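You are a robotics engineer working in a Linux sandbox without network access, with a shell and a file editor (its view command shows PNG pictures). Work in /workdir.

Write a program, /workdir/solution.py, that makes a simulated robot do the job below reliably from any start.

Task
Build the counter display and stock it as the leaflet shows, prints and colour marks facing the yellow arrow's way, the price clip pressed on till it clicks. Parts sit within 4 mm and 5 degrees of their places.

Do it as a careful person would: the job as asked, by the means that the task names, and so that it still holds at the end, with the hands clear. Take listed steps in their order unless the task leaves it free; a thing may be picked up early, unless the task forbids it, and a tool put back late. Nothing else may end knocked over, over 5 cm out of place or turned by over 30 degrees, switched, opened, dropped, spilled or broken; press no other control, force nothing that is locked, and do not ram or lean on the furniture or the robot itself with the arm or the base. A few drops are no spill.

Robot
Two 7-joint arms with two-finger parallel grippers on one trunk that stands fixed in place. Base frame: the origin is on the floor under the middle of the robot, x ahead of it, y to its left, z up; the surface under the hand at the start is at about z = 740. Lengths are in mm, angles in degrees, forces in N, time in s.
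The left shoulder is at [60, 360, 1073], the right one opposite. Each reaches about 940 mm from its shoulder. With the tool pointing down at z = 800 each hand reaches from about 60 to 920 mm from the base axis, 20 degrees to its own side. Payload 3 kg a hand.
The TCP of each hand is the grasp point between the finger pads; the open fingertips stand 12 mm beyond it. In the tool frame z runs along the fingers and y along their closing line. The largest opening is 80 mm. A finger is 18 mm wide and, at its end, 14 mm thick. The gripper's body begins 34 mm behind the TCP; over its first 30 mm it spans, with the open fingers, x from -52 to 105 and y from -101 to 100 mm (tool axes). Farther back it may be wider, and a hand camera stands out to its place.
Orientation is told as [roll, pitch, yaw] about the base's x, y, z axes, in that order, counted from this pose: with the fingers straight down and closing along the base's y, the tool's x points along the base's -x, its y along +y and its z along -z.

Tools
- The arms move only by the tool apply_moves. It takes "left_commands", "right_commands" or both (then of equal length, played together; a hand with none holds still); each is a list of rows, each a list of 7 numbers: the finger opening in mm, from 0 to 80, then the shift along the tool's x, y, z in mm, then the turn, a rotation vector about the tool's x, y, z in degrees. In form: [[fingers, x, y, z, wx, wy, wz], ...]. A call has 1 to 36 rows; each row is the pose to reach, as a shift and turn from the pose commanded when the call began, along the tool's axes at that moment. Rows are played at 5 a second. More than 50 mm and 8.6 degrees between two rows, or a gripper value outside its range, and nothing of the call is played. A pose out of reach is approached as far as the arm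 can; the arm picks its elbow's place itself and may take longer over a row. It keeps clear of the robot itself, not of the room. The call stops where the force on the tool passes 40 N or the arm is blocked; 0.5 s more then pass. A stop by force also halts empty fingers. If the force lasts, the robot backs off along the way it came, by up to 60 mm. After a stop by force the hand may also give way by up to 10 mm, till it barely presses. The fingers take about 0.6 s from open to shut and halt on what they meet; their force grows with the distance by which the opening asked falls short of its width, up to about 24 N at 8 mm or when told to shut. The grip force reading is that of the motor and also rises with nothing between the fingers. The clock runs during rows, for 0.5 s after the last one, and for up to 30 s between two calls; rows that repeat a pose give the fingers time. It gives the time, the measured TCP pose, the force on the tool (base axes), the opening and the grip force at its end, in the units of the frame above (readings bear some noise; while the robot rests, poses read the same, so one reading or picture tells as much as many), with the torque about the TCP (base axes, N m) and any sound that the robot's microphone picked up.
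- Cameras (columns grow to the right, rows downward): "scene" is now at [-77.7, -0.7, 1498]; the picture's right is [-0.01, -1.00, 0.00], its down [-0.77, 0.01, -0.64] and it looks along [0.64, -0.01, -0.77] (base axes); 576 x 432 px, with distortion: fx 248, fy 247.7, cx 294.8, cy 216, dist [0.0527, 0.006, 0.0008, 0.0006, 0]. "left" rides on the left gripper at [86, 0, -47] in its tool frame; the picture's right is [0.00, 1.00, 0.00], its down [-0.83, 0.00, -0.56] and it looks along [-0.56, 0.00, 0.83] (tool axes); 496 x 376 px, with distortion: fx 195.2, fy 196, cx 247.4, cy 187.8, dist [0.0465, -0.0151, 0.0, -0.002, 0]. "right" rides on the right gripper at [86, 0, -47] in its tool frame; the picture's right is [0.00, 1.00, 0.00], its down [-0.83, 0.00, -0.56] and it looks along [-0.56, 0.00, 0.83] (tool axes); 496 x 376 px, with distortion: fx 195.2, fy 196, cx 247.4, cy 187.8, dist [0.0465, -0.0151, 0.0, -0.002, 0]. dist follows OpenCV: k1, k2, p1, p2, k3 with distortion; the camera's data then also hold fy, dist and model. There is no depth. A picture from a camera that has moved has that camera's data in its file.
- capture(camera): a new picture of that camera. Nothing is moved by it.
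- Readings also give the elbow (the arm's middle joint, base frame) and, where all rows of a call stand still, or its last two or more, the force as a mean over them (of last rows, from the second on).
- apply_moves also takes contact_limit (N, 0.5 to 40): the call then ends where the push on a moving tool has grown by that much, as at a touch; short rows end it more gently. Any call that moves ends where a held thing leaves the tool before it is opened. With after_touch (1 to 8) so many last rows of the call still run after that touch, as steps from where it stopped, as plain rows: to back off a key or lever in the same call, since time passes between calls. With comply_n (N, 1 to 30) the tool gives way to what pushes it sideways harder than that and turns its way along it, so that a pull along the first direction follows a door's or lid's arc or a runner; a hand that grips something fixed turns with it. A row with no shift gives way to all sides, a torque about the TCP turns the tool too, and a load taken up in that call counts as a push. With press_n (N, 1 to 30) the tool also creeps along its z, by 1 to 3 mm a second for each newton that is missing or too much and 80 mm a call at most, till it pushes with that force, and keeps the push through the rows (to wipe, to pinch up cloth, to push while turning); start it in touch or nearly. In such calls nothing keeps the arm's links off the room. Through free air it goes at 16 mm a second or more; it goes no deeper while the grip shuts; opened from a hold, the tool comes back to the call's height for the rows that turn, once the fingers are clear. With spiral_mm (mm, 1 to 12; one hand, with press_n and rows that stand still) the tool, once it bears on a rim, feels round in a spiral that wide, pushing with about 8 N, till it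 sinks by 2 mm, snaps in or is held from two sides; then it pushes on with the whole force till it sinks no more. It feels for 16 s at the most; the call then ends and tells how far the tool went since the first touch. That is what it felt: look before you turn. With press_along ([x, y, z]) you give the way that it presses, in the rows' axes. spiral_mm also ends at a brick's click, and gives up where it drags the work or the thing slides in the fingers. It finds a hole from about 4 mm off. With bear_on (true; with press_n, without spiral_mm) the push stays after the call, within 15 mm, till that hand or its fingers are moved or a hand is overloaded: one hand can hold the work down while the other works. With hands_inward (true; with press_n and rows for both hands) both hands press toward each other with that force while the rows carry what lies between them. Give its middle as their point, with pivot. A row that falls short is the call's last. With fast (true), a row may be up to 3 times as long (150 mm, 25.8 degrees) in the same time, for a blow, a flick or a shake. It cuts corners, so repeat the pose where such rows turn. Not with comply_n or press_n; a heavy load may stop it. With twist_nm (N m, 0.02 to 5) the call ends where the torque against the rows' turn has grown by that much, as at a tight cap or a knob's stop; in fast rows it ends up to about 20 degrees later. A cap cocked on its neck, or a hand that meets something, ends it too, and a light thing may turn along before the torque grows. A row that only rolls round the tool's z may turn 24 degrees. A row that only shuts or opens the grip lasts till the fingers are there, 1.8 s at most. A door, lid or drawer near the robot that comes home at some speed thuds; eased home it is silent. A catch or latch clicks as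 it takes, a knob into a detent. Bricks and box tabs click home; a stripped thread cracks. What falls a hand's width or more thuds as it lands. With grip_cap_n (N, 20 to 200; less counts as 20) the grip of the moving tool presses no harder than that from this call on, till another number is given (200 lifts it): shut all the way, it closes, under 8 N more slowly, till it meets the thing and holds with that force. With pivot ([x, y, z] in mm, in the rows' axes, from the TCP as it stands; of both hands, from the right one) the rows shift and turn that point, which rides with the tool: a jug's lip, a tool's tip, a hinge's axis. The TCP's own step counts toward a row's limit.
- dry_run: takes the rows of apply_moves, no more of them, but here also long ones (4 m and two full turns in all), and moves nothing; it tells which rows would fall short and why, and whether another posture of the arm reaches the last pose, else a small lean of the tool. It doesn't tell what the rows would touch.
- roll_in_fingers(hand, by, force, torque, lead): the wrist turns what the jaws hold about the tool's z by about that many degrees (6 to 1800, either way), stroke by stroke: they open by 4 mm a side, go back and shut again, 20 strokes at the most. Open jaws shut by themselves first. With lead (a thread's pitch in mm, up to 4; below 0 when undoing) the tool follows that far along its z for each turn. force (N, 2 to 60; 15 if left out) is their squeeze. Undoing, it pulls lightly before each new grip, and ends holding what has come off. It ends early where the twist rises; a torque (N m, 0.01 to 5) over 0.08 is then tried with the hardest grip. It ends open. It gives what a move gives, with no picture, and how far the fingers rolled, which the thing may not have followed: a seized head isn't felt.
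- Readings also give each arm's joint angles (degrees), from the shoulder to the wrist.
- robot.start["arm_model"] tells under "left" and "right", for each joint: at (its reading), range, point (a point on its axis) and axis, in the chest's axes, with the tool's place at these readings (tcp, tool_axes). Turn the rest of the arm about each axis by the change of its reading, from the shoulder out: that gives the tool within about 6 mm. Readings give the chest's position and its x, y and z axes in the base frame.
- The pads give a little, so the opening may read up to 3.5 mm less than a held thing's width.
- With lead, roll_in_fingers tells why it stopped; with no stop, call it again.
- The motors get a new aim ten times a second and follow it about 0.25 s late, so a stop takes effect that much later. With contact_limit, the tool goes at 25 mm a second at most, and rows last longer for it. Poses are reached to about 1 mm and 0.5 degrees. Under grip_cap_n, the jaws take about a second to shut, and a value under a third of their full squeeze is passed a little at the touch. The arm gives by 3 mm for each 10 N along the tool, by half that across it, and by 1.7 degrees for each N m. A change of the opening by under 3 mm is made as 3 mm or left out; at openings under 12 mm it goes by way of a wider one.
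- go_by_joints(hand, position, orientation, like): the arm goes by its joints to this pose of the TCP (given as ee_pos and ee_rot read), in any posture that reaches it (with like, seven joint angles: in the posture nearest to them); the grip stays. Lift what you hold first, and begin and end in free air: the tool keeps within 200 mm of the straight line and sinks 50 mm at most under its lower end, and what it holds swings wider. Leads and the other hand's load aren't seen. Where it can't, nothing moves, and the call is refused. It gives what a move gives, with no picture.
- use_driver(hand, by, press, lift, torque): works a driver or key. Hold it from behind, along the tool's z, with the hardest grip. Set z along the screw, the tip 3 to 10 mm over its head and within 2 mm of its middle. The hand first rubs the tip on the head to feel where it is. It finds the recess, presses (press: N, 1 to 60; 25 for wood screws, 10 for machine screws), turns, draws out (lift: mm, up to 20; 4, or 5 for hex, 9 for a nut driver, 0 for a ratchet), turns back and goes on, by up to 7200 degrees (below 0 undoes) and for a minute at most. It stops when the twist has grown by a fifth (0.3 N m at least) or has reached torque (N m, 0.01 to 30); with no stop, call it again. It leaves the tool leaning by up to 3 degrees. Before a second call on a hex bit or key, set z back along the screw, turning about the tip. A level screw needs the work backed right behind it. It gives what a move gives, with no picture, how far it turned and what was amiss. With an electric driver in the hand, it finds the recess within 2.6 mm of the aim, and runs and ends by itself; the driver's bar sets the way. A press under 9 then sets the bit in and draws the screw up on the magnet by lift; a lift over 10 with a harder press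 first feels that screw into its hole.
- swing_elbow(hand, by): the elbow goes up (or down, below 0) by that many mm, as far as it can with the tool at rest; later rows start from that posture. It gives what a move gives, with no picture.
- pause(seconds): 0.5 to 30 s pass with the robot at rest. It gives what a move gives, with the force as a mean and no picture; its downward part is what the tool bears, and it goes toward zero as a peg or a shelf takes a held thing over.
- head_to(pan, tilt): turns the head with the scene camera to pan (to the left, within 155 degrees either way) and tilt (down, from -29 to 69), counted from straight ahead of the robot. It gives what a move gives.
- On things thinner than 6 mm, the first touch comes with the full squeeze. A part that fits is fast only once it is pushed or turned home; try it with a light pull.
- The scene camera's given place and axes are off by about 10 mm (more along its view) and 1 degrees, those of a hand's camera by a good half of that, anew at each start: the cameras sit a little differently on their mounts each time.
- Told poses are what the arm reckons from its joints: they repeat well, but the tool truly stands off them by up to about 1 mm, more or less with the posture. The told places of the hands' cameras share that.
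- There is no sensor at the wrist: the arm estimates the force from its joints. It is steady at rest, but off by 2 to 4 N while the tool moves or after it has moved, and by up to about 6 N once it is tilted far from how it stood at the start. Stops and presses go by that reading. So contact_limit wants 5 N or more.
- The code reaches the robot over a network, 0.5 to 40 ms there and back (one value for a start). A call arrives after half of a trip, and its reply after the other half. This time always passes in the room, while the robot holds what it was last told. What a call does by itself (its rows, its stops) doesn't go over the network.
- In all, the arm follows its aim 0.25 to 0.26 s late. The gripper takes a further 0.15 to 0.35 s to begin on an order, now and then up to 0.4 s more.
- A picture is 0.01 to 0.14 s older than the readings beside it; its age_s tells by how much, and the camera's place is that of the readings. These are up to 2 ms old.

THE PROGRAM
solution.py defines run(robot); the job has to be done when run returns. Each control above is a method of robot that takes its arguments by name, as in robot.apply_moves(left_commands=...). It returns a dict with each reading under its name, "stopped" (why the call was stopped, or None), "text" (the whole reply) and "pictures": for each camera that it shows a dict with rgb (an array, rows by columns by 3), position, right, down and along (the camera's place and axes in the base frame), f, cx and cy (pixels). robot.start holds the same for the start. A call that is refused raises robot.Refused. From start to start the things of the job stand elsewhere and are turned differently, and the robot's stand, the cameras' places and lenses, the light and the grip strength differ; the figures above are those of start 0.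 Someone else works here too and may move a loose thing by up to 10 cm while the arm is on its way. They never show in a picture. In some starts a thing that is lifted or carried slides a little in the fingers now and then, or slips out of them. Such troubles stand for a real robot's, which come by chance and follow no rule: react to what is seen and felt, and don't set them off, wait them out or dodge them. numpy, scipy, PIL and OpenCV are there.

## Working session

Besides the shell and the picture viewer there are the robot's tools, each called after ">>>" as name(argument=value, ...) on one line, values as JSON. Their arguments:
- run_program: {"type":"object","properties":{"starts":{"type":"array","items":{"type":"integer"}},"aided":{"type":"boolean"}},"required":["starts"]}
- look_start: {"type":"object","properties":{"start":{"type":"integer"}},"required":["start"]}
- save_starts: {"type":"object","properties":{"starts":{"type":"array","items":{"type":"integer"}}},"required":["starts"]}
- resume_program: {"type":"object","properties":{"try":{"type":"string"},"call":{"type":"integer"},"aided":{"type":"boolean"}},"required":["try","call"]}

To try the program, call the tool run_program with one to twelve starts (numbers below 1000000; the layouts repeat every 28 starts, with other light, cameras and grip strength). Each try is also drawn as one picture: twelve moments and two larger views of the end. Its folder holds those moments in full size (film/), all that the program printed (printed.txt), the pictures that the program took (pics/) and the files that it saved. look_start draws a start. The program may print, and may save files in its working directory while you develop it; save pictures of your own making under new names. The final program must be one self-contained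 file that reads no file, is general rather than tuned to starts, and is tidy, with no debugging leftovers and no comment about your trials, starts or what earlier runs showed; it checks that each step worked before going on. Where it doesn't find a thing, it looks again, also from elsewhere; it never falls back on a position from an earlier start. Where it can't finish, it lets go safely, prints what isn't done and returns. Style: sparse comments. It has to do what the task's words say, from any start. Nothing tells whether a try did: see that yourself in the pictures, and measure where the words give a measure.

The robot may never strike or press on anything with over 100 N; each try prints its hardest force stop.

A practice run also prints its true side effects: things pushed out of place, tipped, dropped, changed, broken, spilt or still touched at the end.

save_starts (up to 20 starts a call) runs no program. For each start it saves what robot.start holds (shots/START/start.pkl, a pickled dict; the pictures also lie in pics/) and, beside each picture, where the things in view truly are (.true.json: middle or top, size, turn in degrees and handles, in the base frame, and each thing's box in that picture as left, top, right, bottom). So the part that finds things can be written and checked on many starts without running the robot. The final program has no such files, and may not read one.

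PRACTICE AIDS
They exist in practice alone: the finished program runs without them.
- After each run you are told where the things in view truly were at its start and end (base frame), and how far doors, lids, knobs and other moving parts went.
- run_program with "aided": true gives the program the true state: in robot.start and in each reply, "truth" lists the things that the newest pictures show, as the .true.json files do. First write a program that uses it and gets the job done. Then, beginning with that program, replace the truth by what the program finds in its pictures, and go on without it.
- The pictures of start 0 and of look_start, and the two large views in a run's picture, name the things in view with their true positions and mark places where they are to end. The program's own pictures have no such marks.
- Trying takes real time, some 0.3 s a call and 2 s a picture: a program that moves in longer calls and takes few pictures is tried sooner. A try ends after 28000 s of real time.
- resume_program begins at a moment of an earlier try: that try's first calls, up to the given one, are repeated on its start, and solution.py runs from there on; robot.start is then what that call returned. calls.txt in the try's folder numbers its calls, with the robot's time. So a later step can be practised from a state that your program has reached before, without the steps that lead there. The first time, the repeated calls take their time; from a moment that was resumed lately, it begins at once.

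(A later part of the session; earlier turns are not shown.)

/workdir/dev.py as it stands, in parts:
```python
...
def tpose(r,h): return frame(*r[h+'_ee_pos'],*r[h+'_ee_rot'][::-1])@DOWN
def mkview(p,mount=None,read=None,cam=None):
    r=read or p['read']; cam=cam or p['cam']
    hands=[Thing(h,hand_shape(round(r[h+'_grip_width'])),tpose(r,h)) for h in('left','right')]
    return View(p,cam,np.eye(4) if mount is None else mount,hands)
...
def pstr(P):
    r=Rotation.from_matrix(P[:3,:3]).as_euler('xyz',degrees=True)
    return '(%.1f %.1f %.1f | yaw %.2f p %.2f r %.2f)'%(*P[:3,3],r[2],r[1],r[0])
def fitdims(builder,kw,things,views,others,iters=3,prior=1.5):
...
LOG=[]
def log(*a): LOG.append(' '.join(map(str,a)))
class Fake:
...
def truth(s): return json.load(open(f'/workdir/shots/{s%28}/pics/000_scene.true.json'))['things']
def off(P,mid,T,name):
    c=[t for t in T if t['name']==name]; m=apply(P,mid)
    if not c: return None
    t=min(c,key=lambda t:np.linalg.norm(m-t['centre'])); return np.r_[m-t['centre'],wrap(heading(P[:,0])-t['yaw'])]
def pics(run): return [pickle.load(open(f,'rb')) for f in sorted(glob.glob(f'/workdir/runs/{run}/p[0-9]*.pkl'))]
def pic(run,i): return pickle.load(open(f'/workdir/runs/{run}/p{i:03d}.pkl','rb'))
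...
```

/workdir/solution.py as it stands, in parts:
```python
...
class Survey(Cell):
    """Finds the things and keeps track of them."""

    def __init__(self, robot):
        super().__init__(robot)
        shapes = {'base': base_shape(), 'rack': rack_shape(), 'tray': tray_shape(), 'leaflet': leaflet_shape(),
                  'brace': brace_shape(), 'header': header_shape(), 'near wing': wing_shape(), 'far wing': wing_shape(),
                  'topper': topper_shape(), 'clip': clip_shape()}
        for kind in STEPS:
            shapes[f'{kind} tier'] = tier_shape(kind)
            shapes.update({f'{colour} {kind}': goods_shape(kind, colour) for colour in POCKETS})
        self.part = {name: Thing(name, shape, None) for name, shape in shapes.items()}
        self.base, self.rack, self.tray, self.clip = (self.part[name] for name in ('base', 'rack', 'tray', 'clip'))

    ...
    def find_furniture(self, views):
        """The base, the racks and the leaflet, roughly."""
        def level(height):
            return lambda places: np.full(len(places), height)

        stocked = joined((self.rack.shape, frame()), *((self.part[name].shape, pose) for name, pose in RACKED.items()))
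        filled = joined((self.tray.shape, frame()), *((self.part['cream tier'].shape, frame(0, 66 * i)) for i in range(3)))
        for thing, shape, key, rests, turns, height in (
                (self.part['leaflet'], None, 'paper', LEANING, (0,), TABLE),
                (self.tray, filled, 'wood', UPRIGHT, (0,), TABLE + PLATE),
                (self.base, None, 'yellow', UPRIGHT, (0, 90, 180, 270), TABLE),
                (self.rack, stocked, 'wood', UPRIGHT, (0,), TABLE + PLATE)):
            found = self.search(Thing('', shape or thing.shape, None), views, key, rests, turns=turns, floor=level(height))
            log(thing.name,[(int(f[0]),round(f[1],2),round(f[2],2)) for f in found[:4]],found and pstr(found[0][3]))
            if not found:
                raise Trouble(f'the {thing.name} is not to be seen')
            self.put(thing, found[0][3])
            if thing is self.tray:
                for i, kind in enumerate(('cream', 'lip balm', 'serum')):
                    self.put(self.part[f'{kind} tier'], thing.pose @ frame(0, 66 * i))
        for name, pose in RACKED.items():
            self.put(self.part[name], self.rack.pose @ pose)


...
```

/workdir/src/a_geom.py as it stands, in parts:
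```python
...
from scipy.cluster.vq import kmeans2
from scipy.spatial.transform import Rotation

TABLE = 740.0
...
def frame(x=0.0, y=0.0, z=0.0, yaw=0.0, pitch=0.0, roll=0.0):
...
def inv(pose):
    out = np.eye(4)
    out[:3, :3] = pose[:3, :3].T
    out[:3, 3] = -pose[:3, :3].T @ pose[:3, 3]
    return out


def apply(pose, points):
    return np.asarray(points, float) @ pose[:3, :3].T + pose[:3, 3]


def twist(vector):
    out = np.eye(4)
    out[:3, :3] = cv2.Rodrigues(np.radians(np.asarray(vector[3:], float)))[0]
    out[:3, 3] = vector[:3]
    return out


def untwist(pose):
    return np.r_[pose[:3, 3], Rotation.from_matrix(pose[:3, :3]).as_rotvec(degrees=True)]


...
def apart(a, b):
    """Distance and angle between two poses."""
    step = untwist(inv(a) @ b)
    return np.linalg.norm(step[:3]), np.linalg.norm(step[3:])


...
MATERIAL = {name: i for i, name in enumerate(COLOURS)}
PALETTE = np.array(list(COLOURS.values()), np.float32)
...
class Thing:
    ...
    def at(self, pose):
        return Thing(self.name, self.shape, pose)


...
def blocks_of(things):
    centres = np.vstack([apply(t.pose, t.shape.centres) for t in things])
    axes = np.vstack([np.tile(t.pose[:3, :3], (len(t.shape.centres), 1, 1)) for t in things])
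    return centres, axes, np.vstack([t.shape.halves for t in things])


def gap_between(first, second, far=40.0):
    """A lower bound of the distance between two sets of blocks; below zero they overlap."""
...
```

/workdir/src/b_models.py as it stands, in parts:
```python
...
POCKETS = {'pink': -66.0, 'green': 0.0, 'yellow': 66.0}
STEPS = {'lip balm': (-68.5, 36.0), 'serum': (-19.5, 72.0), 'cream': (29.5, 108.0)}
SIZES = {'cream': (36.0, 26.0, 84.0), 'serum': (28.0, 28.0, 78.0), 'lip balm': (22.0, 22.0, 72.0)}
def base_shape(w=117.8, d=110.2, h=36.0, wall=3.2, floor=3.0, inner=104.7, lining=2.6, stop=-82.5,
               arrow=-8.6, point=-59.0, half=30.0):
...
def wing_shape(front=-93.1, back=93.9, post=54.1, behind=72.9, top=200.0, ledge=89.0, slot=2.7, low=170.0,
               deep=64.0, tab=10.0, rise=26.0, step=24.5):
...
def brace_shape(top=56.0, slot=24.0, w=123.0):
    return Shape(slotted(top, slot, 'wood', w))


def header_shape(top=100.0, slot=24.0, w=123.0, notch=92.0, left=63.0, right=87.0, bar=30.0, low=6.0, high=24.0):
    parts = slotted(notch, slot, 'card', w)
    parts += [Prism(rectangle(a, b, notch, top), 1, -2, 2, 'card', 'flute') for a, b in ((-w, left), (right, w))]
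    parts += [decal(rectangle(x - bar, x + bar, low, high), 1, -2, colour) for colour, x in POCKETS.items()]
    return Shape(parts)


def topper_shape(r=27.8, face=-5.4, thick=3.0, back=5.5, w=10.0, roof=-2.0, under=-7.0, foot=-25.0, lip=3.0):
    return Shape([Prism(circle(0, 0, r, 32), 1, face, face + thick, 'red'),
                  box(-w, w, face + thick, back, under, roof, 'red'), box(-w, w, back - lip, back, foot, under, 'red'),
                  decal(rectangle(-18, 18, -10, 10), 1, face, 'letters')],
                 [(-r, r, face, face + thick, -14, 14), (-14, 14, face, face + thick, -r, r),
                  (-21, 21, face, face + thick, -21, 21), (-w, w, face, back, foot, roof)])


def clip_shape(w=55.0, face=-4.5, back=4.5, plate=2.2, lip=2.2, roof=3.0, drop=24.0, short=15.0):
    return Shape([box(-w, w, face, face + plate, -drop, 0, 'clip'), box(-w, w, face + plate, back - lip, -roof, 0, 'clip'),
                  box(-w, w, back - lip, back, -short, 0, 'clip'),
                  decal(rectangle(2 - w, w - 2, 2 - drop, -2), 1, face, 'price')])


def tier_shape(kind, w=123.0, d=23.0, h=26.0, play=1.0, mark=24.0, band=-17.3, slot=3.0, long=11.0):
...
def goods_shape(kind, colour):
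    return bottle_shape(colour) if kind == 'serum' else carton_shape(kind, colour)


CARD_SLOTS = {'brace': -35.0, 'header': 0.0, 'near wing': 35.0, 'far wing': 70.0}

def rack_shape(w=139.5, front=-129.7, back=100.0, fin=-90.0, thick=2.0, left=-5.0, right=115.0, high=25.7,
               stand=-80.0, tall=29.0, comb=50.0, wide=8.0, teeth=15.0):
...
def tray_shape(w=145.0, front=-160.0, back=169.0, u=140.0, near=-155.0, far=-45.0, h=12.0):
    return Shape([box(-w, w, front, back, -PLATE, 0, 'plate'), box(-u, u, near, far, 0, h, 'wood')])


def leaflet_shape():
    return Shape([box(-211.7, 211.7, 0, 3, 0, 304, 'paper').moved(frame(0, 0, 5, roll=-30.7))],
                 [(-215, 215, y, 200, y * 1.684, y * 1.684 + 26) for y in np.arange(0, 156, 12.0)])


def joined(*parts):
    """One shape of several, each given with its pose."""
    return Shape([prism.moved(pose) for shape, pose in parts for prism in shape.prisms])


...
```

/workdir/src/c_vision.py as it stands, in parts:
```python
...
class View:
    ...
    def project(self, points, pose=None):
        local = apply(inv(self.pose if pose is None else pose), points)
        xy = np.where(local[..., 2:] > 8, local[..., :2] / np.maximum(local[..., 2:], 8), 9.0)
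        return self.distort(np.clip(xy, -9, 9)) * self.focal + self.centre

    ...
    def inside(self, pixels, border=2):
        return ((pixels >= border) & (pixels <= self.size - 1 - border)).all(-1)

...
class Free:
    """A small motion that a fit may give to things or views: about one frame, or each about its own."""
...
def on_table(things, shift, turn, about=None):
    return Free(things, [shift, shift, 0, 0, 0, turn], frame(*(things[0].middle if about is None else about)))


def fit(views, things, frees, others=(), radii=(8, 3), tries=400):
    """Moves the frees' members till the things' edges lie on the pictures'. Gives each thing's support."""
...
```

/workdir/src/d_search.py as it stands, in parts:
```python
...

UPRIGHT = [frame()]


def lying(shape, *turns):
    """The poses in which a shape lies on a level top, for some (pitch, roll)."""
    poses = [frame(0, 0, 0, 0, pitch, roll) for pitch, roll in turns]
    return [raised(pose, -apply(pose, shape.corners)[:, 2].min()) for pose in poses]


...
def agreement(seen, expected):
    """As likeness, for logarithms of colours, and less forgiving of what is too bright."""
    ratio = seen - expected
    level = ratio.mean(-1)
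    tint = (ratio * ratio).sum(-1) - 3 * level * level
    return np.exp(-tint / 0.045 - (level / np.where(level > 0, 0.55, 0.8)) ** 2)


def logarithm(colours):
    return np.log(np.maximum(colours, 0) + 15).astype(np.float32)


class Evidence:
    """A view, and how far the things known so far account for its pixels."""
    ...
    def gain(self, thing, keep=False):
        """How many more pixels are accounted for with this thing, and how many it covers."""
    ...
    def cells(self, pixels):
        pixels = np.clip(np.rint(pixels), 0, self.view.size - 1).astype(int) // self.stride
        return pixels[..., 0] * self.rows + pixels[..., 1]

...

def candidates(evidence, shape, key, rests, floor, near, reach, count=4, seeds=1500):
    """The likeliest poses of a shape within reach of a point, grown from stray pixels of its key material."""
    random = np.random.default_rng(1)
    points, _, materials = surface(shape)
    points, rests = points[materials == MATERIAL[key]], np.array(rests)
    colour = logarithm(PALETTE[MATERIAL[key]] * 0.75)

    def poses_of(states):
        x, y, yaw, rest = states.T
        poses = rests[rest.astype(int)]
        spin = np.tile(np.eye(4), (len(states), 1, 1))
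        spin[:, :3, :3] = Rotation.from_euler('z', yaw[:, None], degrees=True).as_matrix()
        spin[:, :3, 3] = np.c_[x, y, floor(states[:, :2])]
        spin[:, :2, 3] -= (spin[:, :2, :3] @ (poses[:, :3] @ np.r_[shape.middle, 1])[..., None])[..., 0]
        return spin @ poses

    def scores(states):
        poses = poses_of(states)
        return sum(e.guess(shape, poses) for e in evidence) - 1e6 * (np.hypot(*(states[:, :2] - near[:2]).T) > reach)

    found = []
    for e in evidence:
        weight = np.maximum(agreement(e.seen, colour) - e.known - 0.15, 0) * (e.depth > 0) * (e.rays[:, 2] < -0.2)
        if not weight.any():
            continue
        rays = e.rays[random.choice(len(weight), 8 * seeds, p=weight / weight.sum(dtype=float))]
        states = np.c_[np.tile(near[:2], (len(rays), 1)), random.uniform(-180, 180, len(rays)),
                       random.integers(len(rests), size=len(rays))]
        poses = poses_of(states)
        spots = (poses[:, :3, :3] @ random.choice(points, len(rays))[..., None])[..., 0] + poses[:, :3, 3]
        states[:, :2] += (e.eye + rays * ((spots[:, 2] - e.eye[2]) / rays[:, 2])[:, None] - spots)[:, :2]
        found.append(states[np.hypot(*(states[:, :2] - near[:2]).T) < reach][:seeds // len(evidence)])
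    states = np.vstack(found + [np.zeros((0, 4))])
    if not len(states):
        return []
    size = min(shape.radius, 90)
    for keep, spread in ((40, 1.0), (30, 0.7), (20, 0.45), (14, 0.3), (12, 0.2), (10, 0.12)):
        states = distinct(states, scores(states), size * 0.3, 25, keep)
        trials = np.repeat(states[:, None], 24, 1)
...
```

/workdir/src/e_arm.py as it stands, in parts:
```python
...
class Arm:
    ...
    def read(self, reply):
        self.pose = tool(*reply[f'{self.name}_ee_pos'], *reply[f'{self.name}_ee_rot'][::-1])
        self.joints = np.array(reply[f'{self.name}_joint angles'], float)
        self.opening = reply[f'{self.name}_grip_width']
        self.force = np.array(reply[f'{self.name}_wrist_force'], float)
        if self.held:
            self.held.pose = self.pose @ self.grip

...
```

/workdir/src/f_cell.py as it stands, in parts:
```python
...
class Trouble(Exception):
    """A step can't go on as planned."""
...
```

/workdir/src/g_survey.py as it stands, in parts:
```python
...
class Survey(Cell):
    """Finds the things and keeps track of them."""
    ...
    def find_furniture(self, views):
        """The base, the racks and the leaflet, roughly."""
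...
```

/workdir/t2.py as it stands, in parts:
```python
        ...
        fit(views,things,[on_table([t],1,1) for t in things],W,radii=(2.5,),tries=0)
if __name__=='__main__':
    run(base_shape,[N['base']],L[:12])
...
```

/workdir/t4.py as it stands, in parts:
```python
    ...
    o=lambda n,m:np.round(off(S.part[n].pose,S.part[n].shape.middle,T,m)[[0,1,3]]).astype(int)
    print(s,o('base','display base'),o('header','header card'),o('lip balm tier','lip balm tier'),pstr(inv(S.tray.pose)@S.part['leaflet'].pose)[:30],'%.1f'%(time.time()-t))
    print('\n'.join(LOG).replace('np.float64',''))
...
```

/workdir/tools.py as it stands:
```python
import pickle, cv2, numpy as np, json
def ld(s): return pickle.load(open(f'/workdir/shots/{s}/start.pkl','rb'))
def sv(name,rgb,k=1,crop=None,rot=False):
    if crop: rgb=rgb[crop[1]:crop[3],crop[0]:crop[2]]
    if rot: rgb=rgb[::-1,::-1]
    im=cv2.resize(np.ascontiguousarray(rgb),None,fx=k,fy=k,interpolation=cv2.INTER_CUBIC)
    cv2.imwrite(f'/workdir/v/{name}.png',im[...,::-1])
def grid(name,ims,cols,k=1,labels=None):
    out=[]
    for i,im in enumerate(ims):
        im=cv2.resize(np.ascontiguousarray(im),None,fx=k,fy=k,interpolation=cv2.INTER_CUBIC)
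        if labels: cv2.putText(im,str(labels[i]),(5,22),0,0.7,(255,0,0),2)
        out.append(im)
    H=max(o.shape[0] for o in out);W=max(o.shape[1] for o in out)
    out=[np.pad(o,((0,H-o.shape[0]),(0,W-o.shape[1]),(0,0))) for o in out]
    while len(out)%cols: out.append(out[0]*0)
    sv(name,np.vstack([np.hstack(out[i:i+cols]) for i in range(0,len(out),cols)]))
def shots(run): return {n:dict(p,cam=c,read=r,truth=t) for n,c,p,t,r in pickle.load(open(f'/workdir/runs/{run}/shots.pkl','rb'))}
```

```bash
cd /workdir; cat >> src/g_survey.py <<'E'

    def calibrate(self, arm, views):
        """Finds how a hand's camera sits on its mount, from views of the base at different turns of the wrist."""
        base, anchors = self.base, [self.base, self.tray, self.rack]
        start = base.pose
        for view in views:
            fit([view], [base], [Free([view], [7, 7, 7, 0.6, 0.6, 0.6])], self.things, (18, 7, 3), 1500)

        def misses(values):
            about = start @ frame(values[6], values[7], 0, values[8]) @ inv(start)
            errors = [untwist(inv(view.told @ twist(values[:6])) @ about @ view.pose) for view in views]
            return np.r_[(np.array(errors) * [1, 1, 1, 4, 4, 4]).ravel(), values * 0.05]

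        values = least_squares(misses, np.zeros(9), loss='soft_l1').x
        base.pose = start @ frame(values[6], values[7], 0, values[8])
        for view in views:
            view.pose = view.told @ twist(values[:6])
        support, _ = fit(views, [base], [Free(views, [1, 1, 1, 0.2, 0.2, 0.2]), on_table([base], 1, 0.3)],
                         self.things, (4, 2.5), 0)[base]
        arm.mount = inv(views[0].told) @ views[0].pose
        log('cal',arm.name,untwist(arm.mount),values[:6],'%.2f'%support,abs(misses(values)).max().round(1),pstr(base.pose))
        return support
E
sed -i 's/^from scipy.spatial.transform/from scipy.optimize import least_squares\nfrom scipy.spatial.transform/' src/a_geom.py
cat > t6.py <<'E'
from dev import *
for s in (3,6,10,17):
    st=ld(s); T=truth(s); t=time.time(); LOG.clear(); P=pics(f'008_start{s}')
    vs=[mkview(p) for p in P]
    S=Survey(Fake(st)); S.find_furniture(vs[:2]); LOG.clear(); t=time.time()
    S.calibrate(S.left,vs[2:5]); S.calibrate(S.right,vs[7:10])
    print(s,[t['centre'][:2]+[t['yaw']] for t in T if t['name']=='display base'],time.time()-t); print('\n'.join(LOG))
    for v in vs: v.pose=v.told@(S.left if v.camera=='left' else S.right).mount
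    S.t=None
    for a in S.arms:
        w=[v for v in vs if v.camera==a.name]; ths=[S.base,S.tray]+[S.part[k+' tier'] for k in STEPS]+[S.rack,S.part['header']]
        fit(w,ths,[on_table([t],5,2) for t in ths],S.things)
        f=Free(w,[1,1,1,.2,.2,.2]); q=fit(w,ths,[f]+[on_table([t],1,.5) for t in ths],S.things,(4,2.5),0); print('  all views',f.value,pstr(S.base.pose),np.array([q[t][0] for t in ths]))
E
python t6.py
```

```text
3 [[432.0, 21.0, -89.0]] 0.7450168132781982
cal left [ 1.87  4.3   2.76 -0.14 -0.7   0.82] [ 1.57  4.42  2.82 -0.08 -0.67  0.89] 0.53 5.8 (431.7 21.0 740.0 | yaw -90.18 p 0.00 r 0.00)
cal right [-2.26  2.64  5.06 -0.23  0.18  0.26] [-2.18  2.84  4.95 -0.11  0.17  0.15] 0.51 1.9 (432.3 20.2 740.0 | yaw -89.77 p 0.00 r 0.00)
  all views [-1.17  0.33 -0.12  0.05  0.3  -0.63] (431.7 21.0 740.0 | yaw -89.50 p 0.00 r 0.00) [0.55 0.71 0.77 0.8  0.78 0.6  0.61]
  all views [ 0.21  0.91 -0.29  0.2  -0.01 -0.16] (432.2 20.2 740.0 | yaw -89.63 p 0.00 r 0.00) [0.5  0.7  0.73 0.76 0.78 0.68 0.7 ]
6 [[553.0, 61.0, -8.0]] 0.6967203617095947
cal left [ 5.99  3.63 -8.73 -0.21 -0.25  0.5 ] [ 5.57  3.52 -8.88 -0.2  -0.22  0.57] 0.41 5.7 (552.3 60.4 740.0 | yaw -8.87 p 0.00 r 0.00)
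cal right [ -4.6   -6.53 -14.05  -0.37  -0.18  -0.25] [ -4.89  -5.61 -14.15  -0.24  -0.16  -0.27] 0.46 6.0 (551.5 61.0 740.0 | yaw -7.34 p 0.00 r 0.00)
  all views [-1.52 -0.8  -0.02 -0.16  0.37 -1.09] (552.3 60.6 740.0 | yaw -7.73 p 0.00 r 0.00) [0.42 0.59 0.67 0.12 0.66 0.45 0.47]
  all views [-0.13 -1.33 -0.43 -0.23 -0.01  0.43] (551.6 61.0 740.0 | yaw -7.74 p 0.00 r 0.00) [0.48 0.61 0.73 0.15 0.76 0.56 0.41]
10 [[400.0, 140.0, -90.0]] 0.6689794063568115
cal left [ 0.97  0.02 -1.45 -0.68  0.42 -0.42] [ 0.97  0.07 -1.57 -0.56  0.39 -0.27] 0.49 4.5 (401.0 140.1 740.0 | yaw -89.55 p 0.00 r 0.00)
cal right [-1.11  5.45  2.88  0.13  0.47 -0.22] [-1.41  5.08  2.24  0.    0.3  -0.38] 0.51 2.6 (401.8 139.2 740.0 | yaw -90.07 p 0.00 r 0.00)
  all views [-1.08  0.19 -0.04  0.07  0.21  0.55] (401.2 140.2 740.0 | yaw -89.97 p 0.00 r 0.00) [0.49 0.62 0.75 0.77 0.27 0.59 0.66]
  all views [ 0.65 -0.36 -0.45 -0.13 -0.11 -0.07] (401.8 139.2 740.0 | yaw -90.04 p 0.00 r 0.00) [0.5  0.63 0.71 0.78 0.27 0.68 0.  ]
17 [[513.0, 35.0, -88.0]] 0.7001442909240723
cal left [ 0.34 -1.38  8.59 -0.41  0.51 -0.47] [ 0.41 -1.64  8.46 -0.46  0.51 -0.42] 0.51 6.5 (514.0 35.5 740.0 | yaw -87.07 p 0.00 r 0.00)
cal right [-0.84 -3.46  1.04 -0.61 -0.45  0.08] [-0.79 -3.31  1.   -0.56 -0.43  0.03] 0.52 4.6 (513.8 35.2 740.0 | yaw -88.26 p 0.00 r 0.00)
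  all views [-0.36  0.41 -0.    0.1   0.04  0.49] (514.1 35.5 740.0 | yaw -87.49 p 0.00 r 0.00) [0.49 0.66 0.76 0.79 0.77 0.54 0.62]
  all views [ 0.2   0.79 -0.36  0.13  0.   -0.23] (513.6 35.3 740.0 | yaw -88.06 p 0.00 r 0.00) [0.5  0.65 0.73 0.77 0.77 0.64 0.61]
```

```bash
cd /workdir; cat > t6.py <<'E'
from dev import *
for s in (3,17):
    st=ld(s); T=truth(s); t=time.time(); LOG.clear(); P=pics(f'008_start{s}')
    vs=[mkview(p) for p in P]
    S=Survey(Fake(st)); S.find_furniture(vs[:2]); LOG.clear(); t=time.time()
    S.calibrate(S.left,vs[2:5]); S.calibrate(S.right,vs[7:10])
    for v in vs: v.pose=v.told@(S.left if v.camera=='left' else S.right).mount
    ths=[S.base,S.tray]+[S.part[k+' tier'] for k in STEPS]+[S.rack,S.part['header']]
    fit(vs,ths,[on_table([t],5,2) for t in ths],S.things)
    fr=[Free([v],[2,2,2,.7,.7,.7]) for v in vs]; q=fit(vs,ths,fr+[on_table([t],1,.5) for t in ths],S.things,(5,3,2.5),0); print(pstr(S.base.pose),np.array([q[t][0] for t in ths]))
    for v,p,f in zip(vs,P,fr):
        c=inv(tpose(p['read'],p['cam']))@v.told
        print(p['cam'],p['age_s'],untwist(inv(v.told)@v.pose),'| told-in-tool',c[:3,3],Rotation.from_matrix(c[:3,:3]).as_euler('zyx',degrees=True),np.round(p['read'][p['cam']+'_joint angles']).astype(int))
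E
python t6.py
```

```text
(432.2 20.4 740.0 | yaw -89.67 p 0.00 r 0.00) [0.54 0.71 0.75 0.79 0.79 0.65 0.63]
left 0.043 [ 0.92  5.89  2.41 -0.12 -0.48  0.32] | told-in-tool [ 85.73  -0.43 -46.23] [ 89.96 -34.25  -0.03] [ 11 -16   5 127   5  83  14]
right 0.02 [-0.26  3.33  3.75 -0.02 -0.04  0.12] | told-in-tool [ 86.15   0.14 -47.85] [ 90.05 -34.28   0.01] [  6 -16   9 127   6  83  13]
left 0.029 [ 0.82  5.12  3.02 -0.02 -0.59  0.27] | told-in-tool [ 86.01   0.32 -46.68] [ 90.02 -34.22  -0.03] [ 22  10  19 132  10  46  49]
left 0.042 [ 1.25  5.67  2.56 -0.03 -0.45  0.35] | told-in-tool [ 85.3   -0.26 -46.53] [ 89.92 -34.14  -0.04] [ 24  21  24 115 -20  69 -15]
left 0.02 [ 2.09  4.1   2.34 -0.19 -0.54  0.32] | told-in-tool [ 85.54  -0.23 -46.6 ] [ 89.97 -34.18  -0.01] [   1   15   37  130  -13   39 -118]
left 0.044 [ 0.11  4.5   2.45 -0.07 -0.56  0.27] | told-in-tool [ 85.7    0.02 -46.56] [ 89.98 -34.31  -0.02] [ -4 -15  21 154  24  46  59]
left 0.036 [-0.54  5.19  2.54 -0.15 -0.32  0.37] | told-in-tool [ 85.92  -0.04 -46.57] [ 89.99 -34.26  -0.05] [ -4  -1  16 137  12  66  20]
right 0.045 [-1.87  2.78  4.78 -0.1   0.1   0.1 ] | told-in-tool [ 85.97  -0.32 -48.11] [ 89.98 -34.21  -0.05] [ 19  14  25 127   6  47  55]
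right 0.037 [-1.43  4.71  4.86  0.12  0.05  0.18] | told-in-tool [ 86.43   0.18 -47.88] [ 89.97 -34.23  -0.01] [ 22  28  30 107 -24  74 -11]
right 0.038 [-2.72  3.21  4.81 -0.09  0.26  0.23] | told-in-tool [ 85.43   0.28 -48.15] [ 90.05 -34.15   0.12] [  -6   23   48  124  -24   43 -107]
right 0.045 [-0.38  3.21  4.14 -0.05 -0.1   0.12] | told-in-tool [ 86.3   -0.11 -47.73] [ 90.   -34.29  -0.05] [-11   8  22 121   2  74  11]
right 0.031 [-0.74  2.98  4.21 -0.07 -0.04  0.16] | told-in-tool [ 86.24   0.28 -47.75] [ 90.02 -34.24   0.02] [-14 -24  20 153   9  74  -2]
right 0.046 [-0.88  4.86  3.37  0.26  0.11  0.14] | told-in-tool [ 86.15   0.14 -47.9 ] [ 90.03 -34.23   0.02] [-10 -22  16 153 -15  63 -47]
(513.0 35.2 740.0 | yaw -87.85 p 0.00 r 0.00) [0.51 0.68 0.76 0.8  0.79 0.61 0.65]
left 0.105 [ 0.54 -1.66  7.61 -0.41  0.56  0.27] | told-in-tool [ 85.96   0.21 -46.66] [ 89.99 -34.27  -0.03] [ 14 -16   2 127   4  83  15]
right 0.11 [ 0.57 -3.24  0.46 -0.6  -0.56 -0.29] | told-in-tool [ 86.17  -0.18 -47.98] [ 90.03 -34.27  -0.07] [  8 -16   7 127   6  83  14]
left 0.093 [ 0.74 -2.54  8.16 -0.45  0.35  0.25] | told-in-tool [ 85.61   0.05 -46.35] [ 90.07 -34.27   0.01] [ 23  17  12 120   8  51  44]
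left 0.097 [ 0.22 -0.97  8.46 -0.28  0.35  0.27] | told-in-tool [ 85.79   0.01 -46.86] [ 90.03 -34.16  -0.02] [ 24  30  17 100 -17  75 -11]
left 0.088 [ 1.35 -0.11  9.   -0.41  0.16  0.16] | told-in-tool [ 85.71  -0.02 -46.65] [ 90.09 -34.18   0.04] [  -1   22   33  120  -16   42 -108]
left 0.091 [ 1.78 -3.6   7.92 -0.73  0.32  0.2 ] | told-in-tool [ 86.16   0.04 -46.57] [ 90.03 -34.22  -0.03] [  2  -4  13 142  15  49  50]
left 0.102 [ 0.07 -3.88  7.86 -0.66  0.53  0.33] | told-in-tool [ 85.59  -0.04 -46.28] [ 90.01 -34.26   0.02] [  0   8  11 126  10  68  21]
right 0.095 [-0.8  -3.85  0.79 -0.57 -0.47 -0.38] | told-in-tool [ 86.13   0.01 -47.91] [ 90.08 -34.2    0.  ] [ 22  24  19 111   3  53  53]
right 0.088 [-0.22 -2.33  0.68 -0.32 -0.42 -0.36] | told-in-tool [ 85.67   0.21 -47.79] [ 90.09 -34.23   0.07] [ 25  37  25  90 -26  79 -16]
right 0.097 [-1.58 -2.74  1.34 -0.65 -0.21 -0.17] | told-in-tool [ 85.76   0.2  -47.75] [ 90.09 -34.18   0.04] [  -2   34   44  108  -29   50 -109]
right 0.097 [ 1.23 -2.38  0.36 -0.45 -0.69 -0.29] | told-in-tool [ 86.08  -0.2  -47.71] [ 90.02 -34.27  -0.05] [ -4  17  16 110   0  78  12]
right 0.112 [ 0.31 -2.72  0.57 -0.54 -0.63 -0.22] | told-in-tool [ 85.97   0.1  -47.88] [ 90.08 -34.18  -0.05] [ -7 -14  13 144   5  73   2]
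right 0.102 [-0.77 -1.66  0.62 -0.38 -0.38 -0.25] | told-in-tool [ 85.66   0.24 -47.94] [ 90.11 -34.21   0.05] [ -6 -21   4 154 -14  50 -68]
```

```bash
cd /workdir; python -c "
from dev import *
c=lambda s,i,x,y:pic(f'008_start{s}',i)['rgb'][::-1,::-1][y:y+190,x:x+130]
grid('a',[c(3,4,360,150),c(3,7,10,120),c(3,9,340,80),c(17,4,366,130),c(17,6,170,100),c(6,6,200,100)],6,2)"
```

```text
(no output)
```

View /workdir/v/a.png

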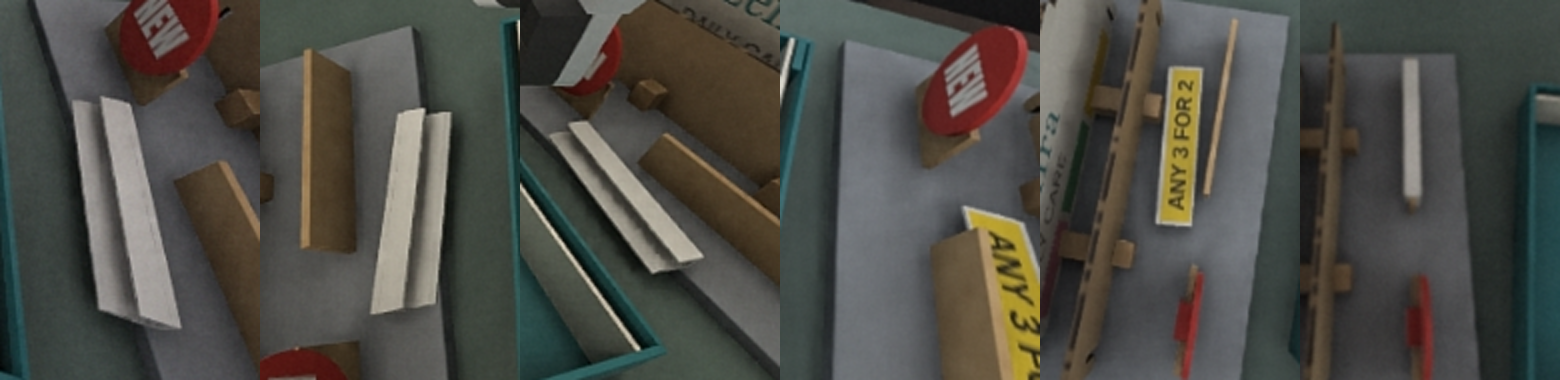

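```bash
cd /workdir; cat > src/g_survey.py <<'E'


# ---------------------------------------------------------------- knowing where things are

RACKED = {'brace': frame(0, -35), 'header': frame(), 'near wing': frame(0, 35, 0, -90), 'far wing': frame(0, 70, 0, -90),
          'topper': frame(-80, -90, 36)}
ON_FIN = frame(55, -90, 28.7)
ANYWHERE = (np.array([520.0, 0.0]), 800.0)
ON_SIDES = [(0, 90), (0, -90), (90, 0), (-90, 0)]
Find = collections.namedtuple('Find', 'merit share support pose')


class Part(Thing):
    """A thing with its telling materials, the ways it can lie and the turns that leave its outline alike."""

    def __init__(self, name, shape, keys=(), rests=((0, 0),), twins=()):
        super().__init__(name, shape, None)
        self.keys, self.rests = keys, lying(shape, *rests)
        middle = frame(*shape.middle)
        self.twins = [frame()] + [middle @ turn @ inv(middle) for turn in twins]


def all_parts():
    half, flip = frame(yaw=180), frame(pitch=180)
    quarters = [frame(yaw=yaw) for yaw in (90, 180, 270)]
    flat = ON_SIDES[:2]
    parts = [Part('base', base_shape(), ['yellow'], twins=quarters), Part('rack', rack_shape()), Part('tray', tray_shape()),
             Part('leaflet', leaflet_shape()), Part('brace', brace_shape(), ['wood'], flat, [flip]),
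             Part('header', header_shape(), ['card'], flat, [half, flip, half @ flip]),
             Part('near wing', wing_shape(), ['teal'], ON_SIDES[2:]), Part('far wing', wing_shape(), ['teal'], ON_SIDES[2:]),
             Part('topper', topper_shape(), ['red'], flat, [frame(pitch=pitch) for pitch in (90, 180, 270)]),
             Part('clip', clip_shape(), ['clip', 'price'], flat, [flip])]
    for kind in STEPS:
        parts.append(Part(f'{kind} tier', tier_shape(kind), ['white'], twins=[half]))
        turns = {'cream': [half], 'serum': [], 'lip balm': quarters}[kind]
        twins = turns + [flip] + [flip @ turn for turn in turns]
        rests = [(0, 0)] + ON_SIDES[:1 if kind == 'serum' else 4]
        parts += [Part(f'{colour} {kind}', goods_shape(kind, colour), [colour], rests, twins) for colour in POCKETS]
    return {part.name: part for part in parts}


def grid_of(pose, xs, ys, zs):
    return apply(pose, list(itertools.product(xs, ys, zs)))


class Survey(Cell):
    """Finds the things and keeps track of them."""

    def __init__(self, robot):
        super().__init__(robot)
        self.part = all_parts()
        self.base, self.rack, self.tray, self.clip = (self.part[name] for name in ('base', 'rack', 'tray', 'clip'))
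        self.tiers = [self.part[f'{kind} tier'] for kind in ('cream', 'lip balm', 'serum')]

    def put(self, thing, pose):
        thing.pose = pose
        if thing not in self.things:
            self.things.append(thing)

    def forget(self, *things):
        self.things = [t for t in self.things if t not in things]

    def floor(self, places):
        """The height of the table, or of a plate on it, at some places."""
        heights = np.full(len(places), TABLE)
        for thing in (self.rack, self.tray, self.base):
            if thing in self.things:
                local = apply(inv(thing.pose), np.c_[places, heights])[:, :2]
                over = (abs(local - thing.shape.centres[0, :2]) < thing.shape.halves[0, :2] + 7).all(1)
                heights[over] = TABLE + 2 * thing.shape.halves[0, 2]
        return heights

    def rate(self, thing, pose, evidence, shift=5.0):
        """Fits a thing from a guess, and tells how well the pictures bear it out."""
        trial = thing.at(pose)
        views = [e.view for e in evidence if e.view.inside(e.view.project(trial.middle), -40)] or [evidence[0].view]
        near = [t for t in self.things if t.name != thing.name
                and np.linalg.norm(t.middle - trial.middle) < t.shape.radius + thing.shape.radius + 120]
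        support, count = fit(views, [trial], [on_table([trial], shift, 6)], near, (7, 3), 150)[trial]
        gained, area = sum(e.gain(trial) for e in evidence)
        return Find(gained + 14 * (support - 0.2) * count, gained / (area + 20), support, trial.pose)

    def search(self, thing, evidence, where=ANYWHERE, guesses=(), count=4, floor=None):
        """The likeliest poses of a thing, the best first."""
        poses = [*guesses, *candidates(evidence, thing.shape, thing.keys, thing.rests, floor or self.floor, *where, count)]
        finds = sorted((self.rate(thing, pose, evidence) for pose in poses), key=lambda f: -f.merit)
        for find in [f for f in finds[:2] if f.merit > 0.5 * finds[0].merit]:
            for twin in thing.twins[1:]:
                pose = find.pose @ twin
                rests = any(abs(pose[2, :3] - rest[2, :3]).max() < 0.1 for rest in thing.rests)
                if rests and all(np.greater(apart(pose, f.pose), (6, 10)).any() for f in finds):
                    finds.append(self.rate(thing, pose, evidence, 2.0))
        return sorted(finds, key=lambda f: -f.merit)

    def sort_out(self, group, evidence, where=ANYWHERE, guesses=()):
        """Tells things of one colour apart: each takes a place of its own."""
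        options = [self.search(thing, evidence, where, guesses)[:7] for thing in group]

        def merit(finds):
            blocks = [blocks_of([thing.at(find.pose)]) for thing, find in zip(group, finds)]
            clashes = sum(gap_between(a, b, 1) < -4 for a, b in itertools.combinations(blocks, 2))
            return sum(find.merit for find in finds) - 1e6 * clashes

        for thing, find in zip(group, max(itertools.product(*options), key=merit, default=[])):
            log('  found',thing.name,'%.0f %.2f %.2f'%find[:3],pstr(find.pose),[int(f.merit) for f in options[group.index(thing)]])
            if find.support > 0.2 and find.merit > 0:
                self.put(thing, find.pose)
                for e in evidence:
                    e.gain(thing, keep=True)

    def find_furniture(self, views):
        """The base, the racks and the leaflet, roughly."""
        stocked = joined((self.rack.shape, frame()), *((self.part[name].shape, pose) for name, pose in RACKED.items()))
        filled = joined((self.tray.shape, frame()), *((tier.shape, frame(0, 66 * i)) for i, tier in enumerate(self.tiers)))
        for thing, whole, contents in (
                (self.tray, Part('', filled, ['wood']), {tier: frame(0, 66 * i) for i, tier in enumerate(self.tiers)}),
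                (self.base, self.base, {}),
                (self.rack, Part('', stocked, ['wood']), {self.part[name]: pose for name, pose in RACKED.items()})):
            finds = [find for view in views for find in self.search(
                whole, [Evidence(view, self.things)], floor=lambda places: np.full(len(places), TABLE))]
            best = max(finds, key=lambda f: f.merit * f.support, default=None)
            log(thing.name,[(int(f[0]),round(float(f[2]),2)) for f in sorted(finds,key=lambda f:-f.merit*f.support)[:4]],best and pstr(best.pose))
            if best is None or best.support < 0.2:
                raise Trouble(f'the {thing.name} is not to be seen')
            self.put(thing, best.pose)
            for part, pose in contents.items():
                self.put(part, thing.pose @ pose)
        self.find_leaflet(views)

    def find_leaflet(self, views):
        """Its foot is a long line that faces the robot, with paper behind it and none before it or past its ends."""
        leaflet = self.part['leaflet']
        along = np.linspace(-200, 200, 13)
        paper = [(x, y, 5 + 1.684 * y) for x in along for y in (5, 40)]
        bare = [(x, -12, 0) for x in along] + [(x, y, 5 + 1.684 * y) for x in (-228, 228) for y in (5, 20, 40)]
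        weights = np.r_[np.full(len(paper), 1 / len(paper)), np.full(len(bare), -1 / len(bare))]
        places = np.mgrid[500:1100:8, -700:700:16, TABLE:TABLE + 1].reshape(3, -1).T
        found = []
        for view in views:
            evidence = Evidence(view, self.things)
            pale = agreement(evidence.seen, logarithm(0.8 * PALETTE[MATERIAL['paper']])) * (evidence.known < 0.4)
            pale = np.where(evidence.depth > 0, pale, 0.3)
            for yaw in range(-129, -50, 3):
                pixels = view.project(places[:, None] + apply(frame(yaw=yaw), paper + bare))
                scores = np.where(view.inside(pixels), pale[evidence.cells(pixels)], 0.3) @ weights
                found.append((scores.max(), view, frame(*places[scores.argmax()], yaw)))
        _, view, pose = max(found, key=lambda f: f[0])
        self.put(leaflet, pose)
        r=fit([view], [leaflet], [on_table([leaflet], 8, 2, pose[:3, 3])], self.things)
        log('leaflet %.2f %.2f'%(_,r[leaflet][0]),pstr(leaflet.pose))

    def mount_roughly(self, arm, views):
        """Finds how a hand's camera sits on its mount, from views of the base at different turns of the wrist."""
        base, start = self.base, self.base.pose
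        for view in views:
            fit([view], [base], [Free([view], [7, 7, 9, 0.7, 0.7, 0.7])], self.things, (18, 7, 3), 1500)

        def misses(values):
            about = start @ frame(values[6], values[7], 0, values[8]) @ inv(start)
            errors = [untwist(inv(view.told @ twist(values[:6])) @ about @ view.pose) for view in views]
            return np.r_[(np.array(errors) * [1, 1, 1, 4, 4, 4]).ravel(), values * [0.1, 0.1, 0.1, 1, 1, 1, 0.1, 0.1, 1]]

        values = least_squares(misses, np.zeros(9), loss='soft_l1').x
        log('mount',arm.name,values,abs(misses(values)).max().round(1))
        base.pose = start @ frame(values[6], values[7], 0, values[8])
        arm.mount = twist(values[:6])
        for view in views:
            view.pose = view.told @ arm.mount

    def mount_finely(self, views):
        """Fits both cameras' mounts and the larger things together."""
        things = [t for t in self.things if t.shape.radius > 100 and t.name != 'leaflet']
        fit(views, things, [on_table([thing], 4, 1.5) for thing in things], self.things, (6, 3), 0)
        mounts = [Free([v for v in views if v.camera == arm.name], [2, 2, 2, 0.5, 0.5, 0.5]) for arm in self.arms]
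        wobbles = [Free([view], [0.25, 0.25, 0.25, 0.04, 0.04, 0.04]) for view in views]
        r=fit(views, things, mounts + wobbles + [on_table([thing], 1.5, 0.7) for thing in things], self.things, (4, 3, 2.5), 0)
        for arm, free in zip(self.arms, mounts):
            arm.mount = arm.mount @ twist(free.value)
            log('mount',arm.name,untwist(arm.mount),free.value)
        log(' '.join('%s %.2f'%(t.name,r[t][0]) for t in things),pstr(self.base.pose))

    def find_parts(self, views):
        """The tiers, the clip and the goods."""
        guesses = [tier.pose for tier in self.tiers]
        self.forget(*self.tiers)
        self.sort_out(self.tiers, self.evidence(views, self.tray.middle), guesses=guesses)
        self.mount_finely(views)
        fit(views, [self.part['topper']], [on_table([self.part['topper']], 3, 3)], self.things)
        self.sort_out([self.clip], self.evidence(views, self.rack.pose @ ON_FIN[:, 3]), (self.rack.middle, 350),
                      [self.rack.pose @ ON_FIN])
        evidence = self.evidence(views, apply(self.tray.pose, [70, -100, 40]), 4)
        for colour in POCKETS:
            self.sort_out([self.part[f'{colour} {kind}'] for kind in STEPS], evidence)

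    def evidence(self, views, place, count=3):
        """What the views that best show a place have to tell."""
        def remoteness(view):
            pixel = view.project(place[:3])
            return np.linalg.norm(view.pose[:3, 3] - place[:3]) + np.linalg.norm(pixel - view.centre)

        return [Evidence(view, self.things) for view in sorted(views, key=remoteness)[:count]]
E
python - <<'E'
d=open('/workdir/src/d_search.py').read()
d=d.replace("UPRIGHT = [frame()]\n\n\n","")
d=d.replace("def candidates(evidence, shape, key, rests,","def candidates(evidence, shape, keys, rests,").replace("grown from stray pixels of its key material","grown from stray pixels of its key materials")
d=d.replace("""    points, rests = points[materials == MATERIAL[key]], np.array(rests)
    colour = logarithm(PALETTE[MATERIAL[key]] * 0.75)
""","    rests = np.array(rests)\n")
d=d.replace("""    for e in evidence:
        weight =""","""    for e, key in itertools.product(evidence, keys):
        colour = logarithm(PALETTE[MATERIAL[key]] * 0.75)
        weight =""")
d=d.replace("""        spots = (poses[:, :3, :3] @ random.choice(points, len(rays))[..., None])[..., 0] + poses[:, :3, 3]
""","""        spots = random.choice(points[materials == MATERIAL[key]], len(rays))
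        spots = (poses[:, :3, :3] @ spots[..., None])[..., 0] + poses[:, :3, 3]
""")
open('/workdir/src/d_search.py','w').write(d)
E
cat > t6.py <<'E'
from dev import *
import sys
def tname(n): return {'base':'display base','header':'header card','brace':'back brace','topper':'round topper'}.get(n) or ('stepped wing' if 'wing' in n else n if 'tier' in n else n.split(' ',1)[-1]+(' bottle' if 'serum' in n else ' carton'))
def report(S,T):
    out=[]
    for t in S.things:
        o=off(t.pose,t.shape.middle,T,tname(t.name))
        if o is not None and not(t.name in('pink cream','green cream','yellow cream') and abs(o[:2]).max()>30):
            if 'serum' in t.name and 'tier' not in t.name: o[3]=0
            if abs(o).max()>1.6: out.append('%s %s'%(t.name,o.round(1)))
    print('  OFF:',out,'MISSING',[n for n,t in S.part.items() if t not in S.things])
if __name__=='__main__':
  for s in map(int,sys.argv[1:]):
    st=ld(s); T=truth(s); t=time.time(); LOG.clear(); P=pics(f'008_start{s}')
    vs=[mkview(p) for p in P]
    S=Survey(Fake(st)); S.find_furniture(vs[:2]); t1=time.time()-t
    S.mount_roughly(S.left,vs[2:5]); S.mount_roughly(S.right,vs[7:10])
    for v in vs: v.pose=v.told@(S.left if v.camera=='left' else S.right).mount
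    S.find_parts(vs)
    print(s,'%.1f %.1f'%(t1,time.time()-t)); print('\n'.join(LOG)); report(S,T)
E
python t6.py 3 6 | cut -c1-190
```

```text
3 4.7 16.6
tray [(16628, 0.71), (9600, 0.71), (7448, 0.33), (6240, 0.31)] (441.3 -260.2 749.0 | yaw -90.00 p 0.00 r 0.00)
base [(11933, 0.56), (11409, 0.55), (10930, 0.52), (10380, 0.5)] (426.5 22.8 740.0 | yaw -89.15 p 0.00 r 0.00)
rack [(4028, 0.78), (1094, 0.29), (454, 0.24), (204, 0.19)] (418.7 324.8 749.0 | yaw 6.57 p 0.00 r 0.00)
leaflet 0.80 0.87 (648.0 -314.9 740.0 | yaw -94.48 p 0.00 r 0.00)
mount left [ 0.86  4.38  2.83 -0.08 -0.48  0.44  2.12  4.77 -0.61] 1.6
mount right [-2.19  2.87  4.94 -0.1   0.17  0.18  0.89  0.93  0.09] 1.8
  found cream tier 16137 0.56 0.76 (445.9 -260.6 749.0 | yaw -90.11 p 0.00 r 0.00) [16136, 16127, 13226, 13220, 12130, 11887, 11870]
  found lip balm tier 15118 0.62 0.68 (511.7 -260.8 749.0 | yaw -90.13 p 0.00 r 0.00) [15117, 15101, 14744, 14688, 13776, 13754, 11501]
  found serum tier 15375 0.60 0.75 (577.9 -261.0 749.0 | yaw -90.24 p 0.00 r 0.00) [15374, 13914, 13896, 13671, 13661, 10724, 10038]
mount left [ 0.72  4.8   2.5  -0.09 -0.45  0.22] [-0.14  0.43 -0.33 -0.01  0.04 -0.22]
mount right [-1.64  3.64  4.66  0.    0.13  0.05] [ 0.56  0.77 -0.28  0.11 -0.04 -0.13]
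tray 0.71 base 0.54 rack 0.66 brace 0.49 header 0.60 near wing 0.47 far wing 0.64 cream tier 0.79 lip balm tier 0.75 serum tier 0.78 (431.9 20.4 740.0 | yaw -89.56 p 0.00 r 0.00)
  found clip 4100 0.53 0.87 (448.1 209.8 753.5 | yaw 176.64 p 0.00 r 90.00) [4100, 3450, 2301, 1991, 169]
  found pink lip balm 2047 0.71 0.28 (290.7 -426.9 740.0 | yaw 75.07 p 0.00 r 0.00) [2047, 1790, 1628, 1605, 1576, 1552, 1544]
  found pink serum 2359 0.43 0.62 (318.0 -316.0 749.0 | yaw 102.99 p 0.00 r 0.00) [2359, 2311, 2261, 733]
  found pink cream 5706 0.75 0.74 (289.2 -433.5 740.0 | yaw 83.38 p 0.00 r 0.00) [5705, 5578, 5513, 3785]
  found green lip balm 1821 0.57 0.22 (375.3 -155.3 749.0 | yaw -74.15 p 0.00 r 0.00) [1821, 1692, 1567, 1384, 1319, 1170, 1155]
  found green serum 2716 0.51 0.68 (375.9 -293.0 749.0 | yaw 175.35 p 0.00 r 0.00) [2716, 2716, 2685, 2664]
  found green cream 4919 0.57 0.70 (375.8 -161.1 749.0 | yaw -90.30 p 0.00 r 0.00) [4918, 4859, 4848, 2906]
  found yellow lip balm 3507 0.60 0.48 (368.3 -425.0 751.0 | yaw 172.74 p 0.00 r -90.00) [3507, 1397, 1332, 1323, 1320, 1293, 1225]
  found yellow serum 1153 0.32 0.18 (370.8 -415.3 753.9 | yaw -6.97 p 0.00 r 90.00) [1153, 767, 303, 7, -39, -413]
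  found yellow cream 3806 0.51 0.63 (375.7 -227.0 749.0 | yaw -89.69 p 0.00 r 0.00) [3806, 3765, 3322, 1916]
  OFF: ['pink lip balm [-73.2  33.1  25.  -97.9]', 'green lip balm [57.3 -7.3  0.  15.9]'] MISSING ['yellow serum']
6 3.6 14.8
tray [(5851, 0.34), (6274, 0.32), (4071, 0.24), (3266, 0.2)] (574.2 -244.8 749.0 | yaw -86.26 p 0.00 r 0.00)
base [(6398, 0.3), (5825, 0.27), (5257, 0.21), (5015, 0.21)] (555.0 60.7 740.0 | yaw -7.41 p 0.00 r 0.00)
rack [(3627, 0.42), (858, 0.15), (642, 0.11), (0, 0.15)] (594.1 325.8 749.0 | yaw 0.38 p 0.00 r 0.00)
leaflet 0.64 0.43 (866.4 -186.8 740.0 | yaw -103.08 p 0.00 r 0.00)
mount left [ 4.68  3.36 -8.78 -0.23 -0.02  0.17 -3.29 -0.79 -1.11] 1.2
mount right [ -4.09  -5.64 -14.14  -0.24  -0.32   0.19   0.25   1.09   0.69] 2.6
  found cream tier 12849 0.53 0.75 (586.1 -247.4 749.0 | yaw -85.58 p 0.00 r 0.00) [12848, 12828, 10008, 9506, 8962, 8961, -1825]
  found lip balm tier 11363 0.54 0.69 (733.6 -322.8 749.0 | yaw 101.69 p 0.00 r 0.00) [11362, 11315, 11302, 10696, 10662, 8213, 6973]
  found serum tier 10233 0.54 0.59 (651.7 -242.3 749.0 | yaw -85.65 p 0.00 r 0.00) [10832, 10772, 10233, 10212, 7580, 7130, -1150]
mount left [ 4.36  3.15 -8.82 -0.31  0.15 -0.53] [-0.32 -0.21 -0.04 -0.08  0.17 -0.7 ]
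mount right [ -3.87  -7.58 -14.46  -0.55  -0.34   0.22] [ 0.21 -1.94 -0.33 -0.32 -0.02  0.02]
tray 0.64 base 0.46 rack 0.51 brace 0.35 header 0.50 near wing 0.34 far wing 0.52 cream tier 0.74 lip balm tier 0.79 serum tier 0.65 (552.1 60.8 740.0 | yaw -7.81 p 0.00 r 0.00)
  found clip 3766 0.52 0.50 (647.9 243.7 777.7 | yaw 0.20 p 0.00 r 0.00) [3765, 1072, 849, 720, 636]
  found pink lip balm 3154 0.82 0.31 (583.7 -427.9 751.0 | yaw 0.00 p 90.00 r 101.59) [3154, 2972, 2947, 2930, 2926, 2917, 2823]
  found pink serum 1483 0.54 0.12 (569.7 -499.2 753.9 | yaw 166.26 p 0.00 r 90.00) [1483, 1468, 1447, 1428, 1420]
  found pink cream 5789 0.79 0.52 (588.2 -419.6 758.0 | yaw 0.00 p 90.00 r 102.31) [5788, 5745, 5674, 5631, 4670, 4663]
  found green lip balm 1405 0.52 0.26 (507.3 -150.8 749.0 | yaw -74.88 p 0.00 r 0.00) [1405, 1196, 1092, 872, 704, 683, 547]
  found green serum 2358 0.50 0.66 (518.8 -285.4 749.0 | yaw -33.51 p 0.00 r 0.00) [2358, 2318, 2272, 2265]
  found green cream 3986 0.52 0.66 (508.6 -154.0 749.0 | yaw -85.32 p 0.00 r 0.00) [3986, 3634, 3605, 1910]
  found yellow lip balm 2559 0.46 0.49 (441.9 -426.3 740.0 | yaw -133.11 p 0.00 r 0.00) [2558, 2413, 1678, 1280, 1144, 759]
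  found yellow serum 245 0.16 0.13 (441.5 -425.5 740.0 | yaw -133.38 p 0.00 r 0.00) [244, 178, 148, 118]
  found yellow cream 2659 0.45 0.52 (513.6 -219.5 749.0 | yaw -85.68 p 0.00 r 0.00) [2658, 2647, 877, 280]
  OFF: ['lip balm tier [  81.   -81.2    0.  -172.3]', 'serum tier [-83.5  80.7   0.  172.4]', 'pink lip balm [133.5 -36.2 -25.  -34. ]', 'pink cream [ -1.8   0.3   0.  117.3]', 'green lip b/workdir/src/g_survey.py:193: UserWarning: Gimbal lock detected. Setting third angle to zero since it is not possible to uniquely determine all angles.
  self.sort_out([self.part[f'{colour} {kind}'] for kind in STEPS], evidence)
```

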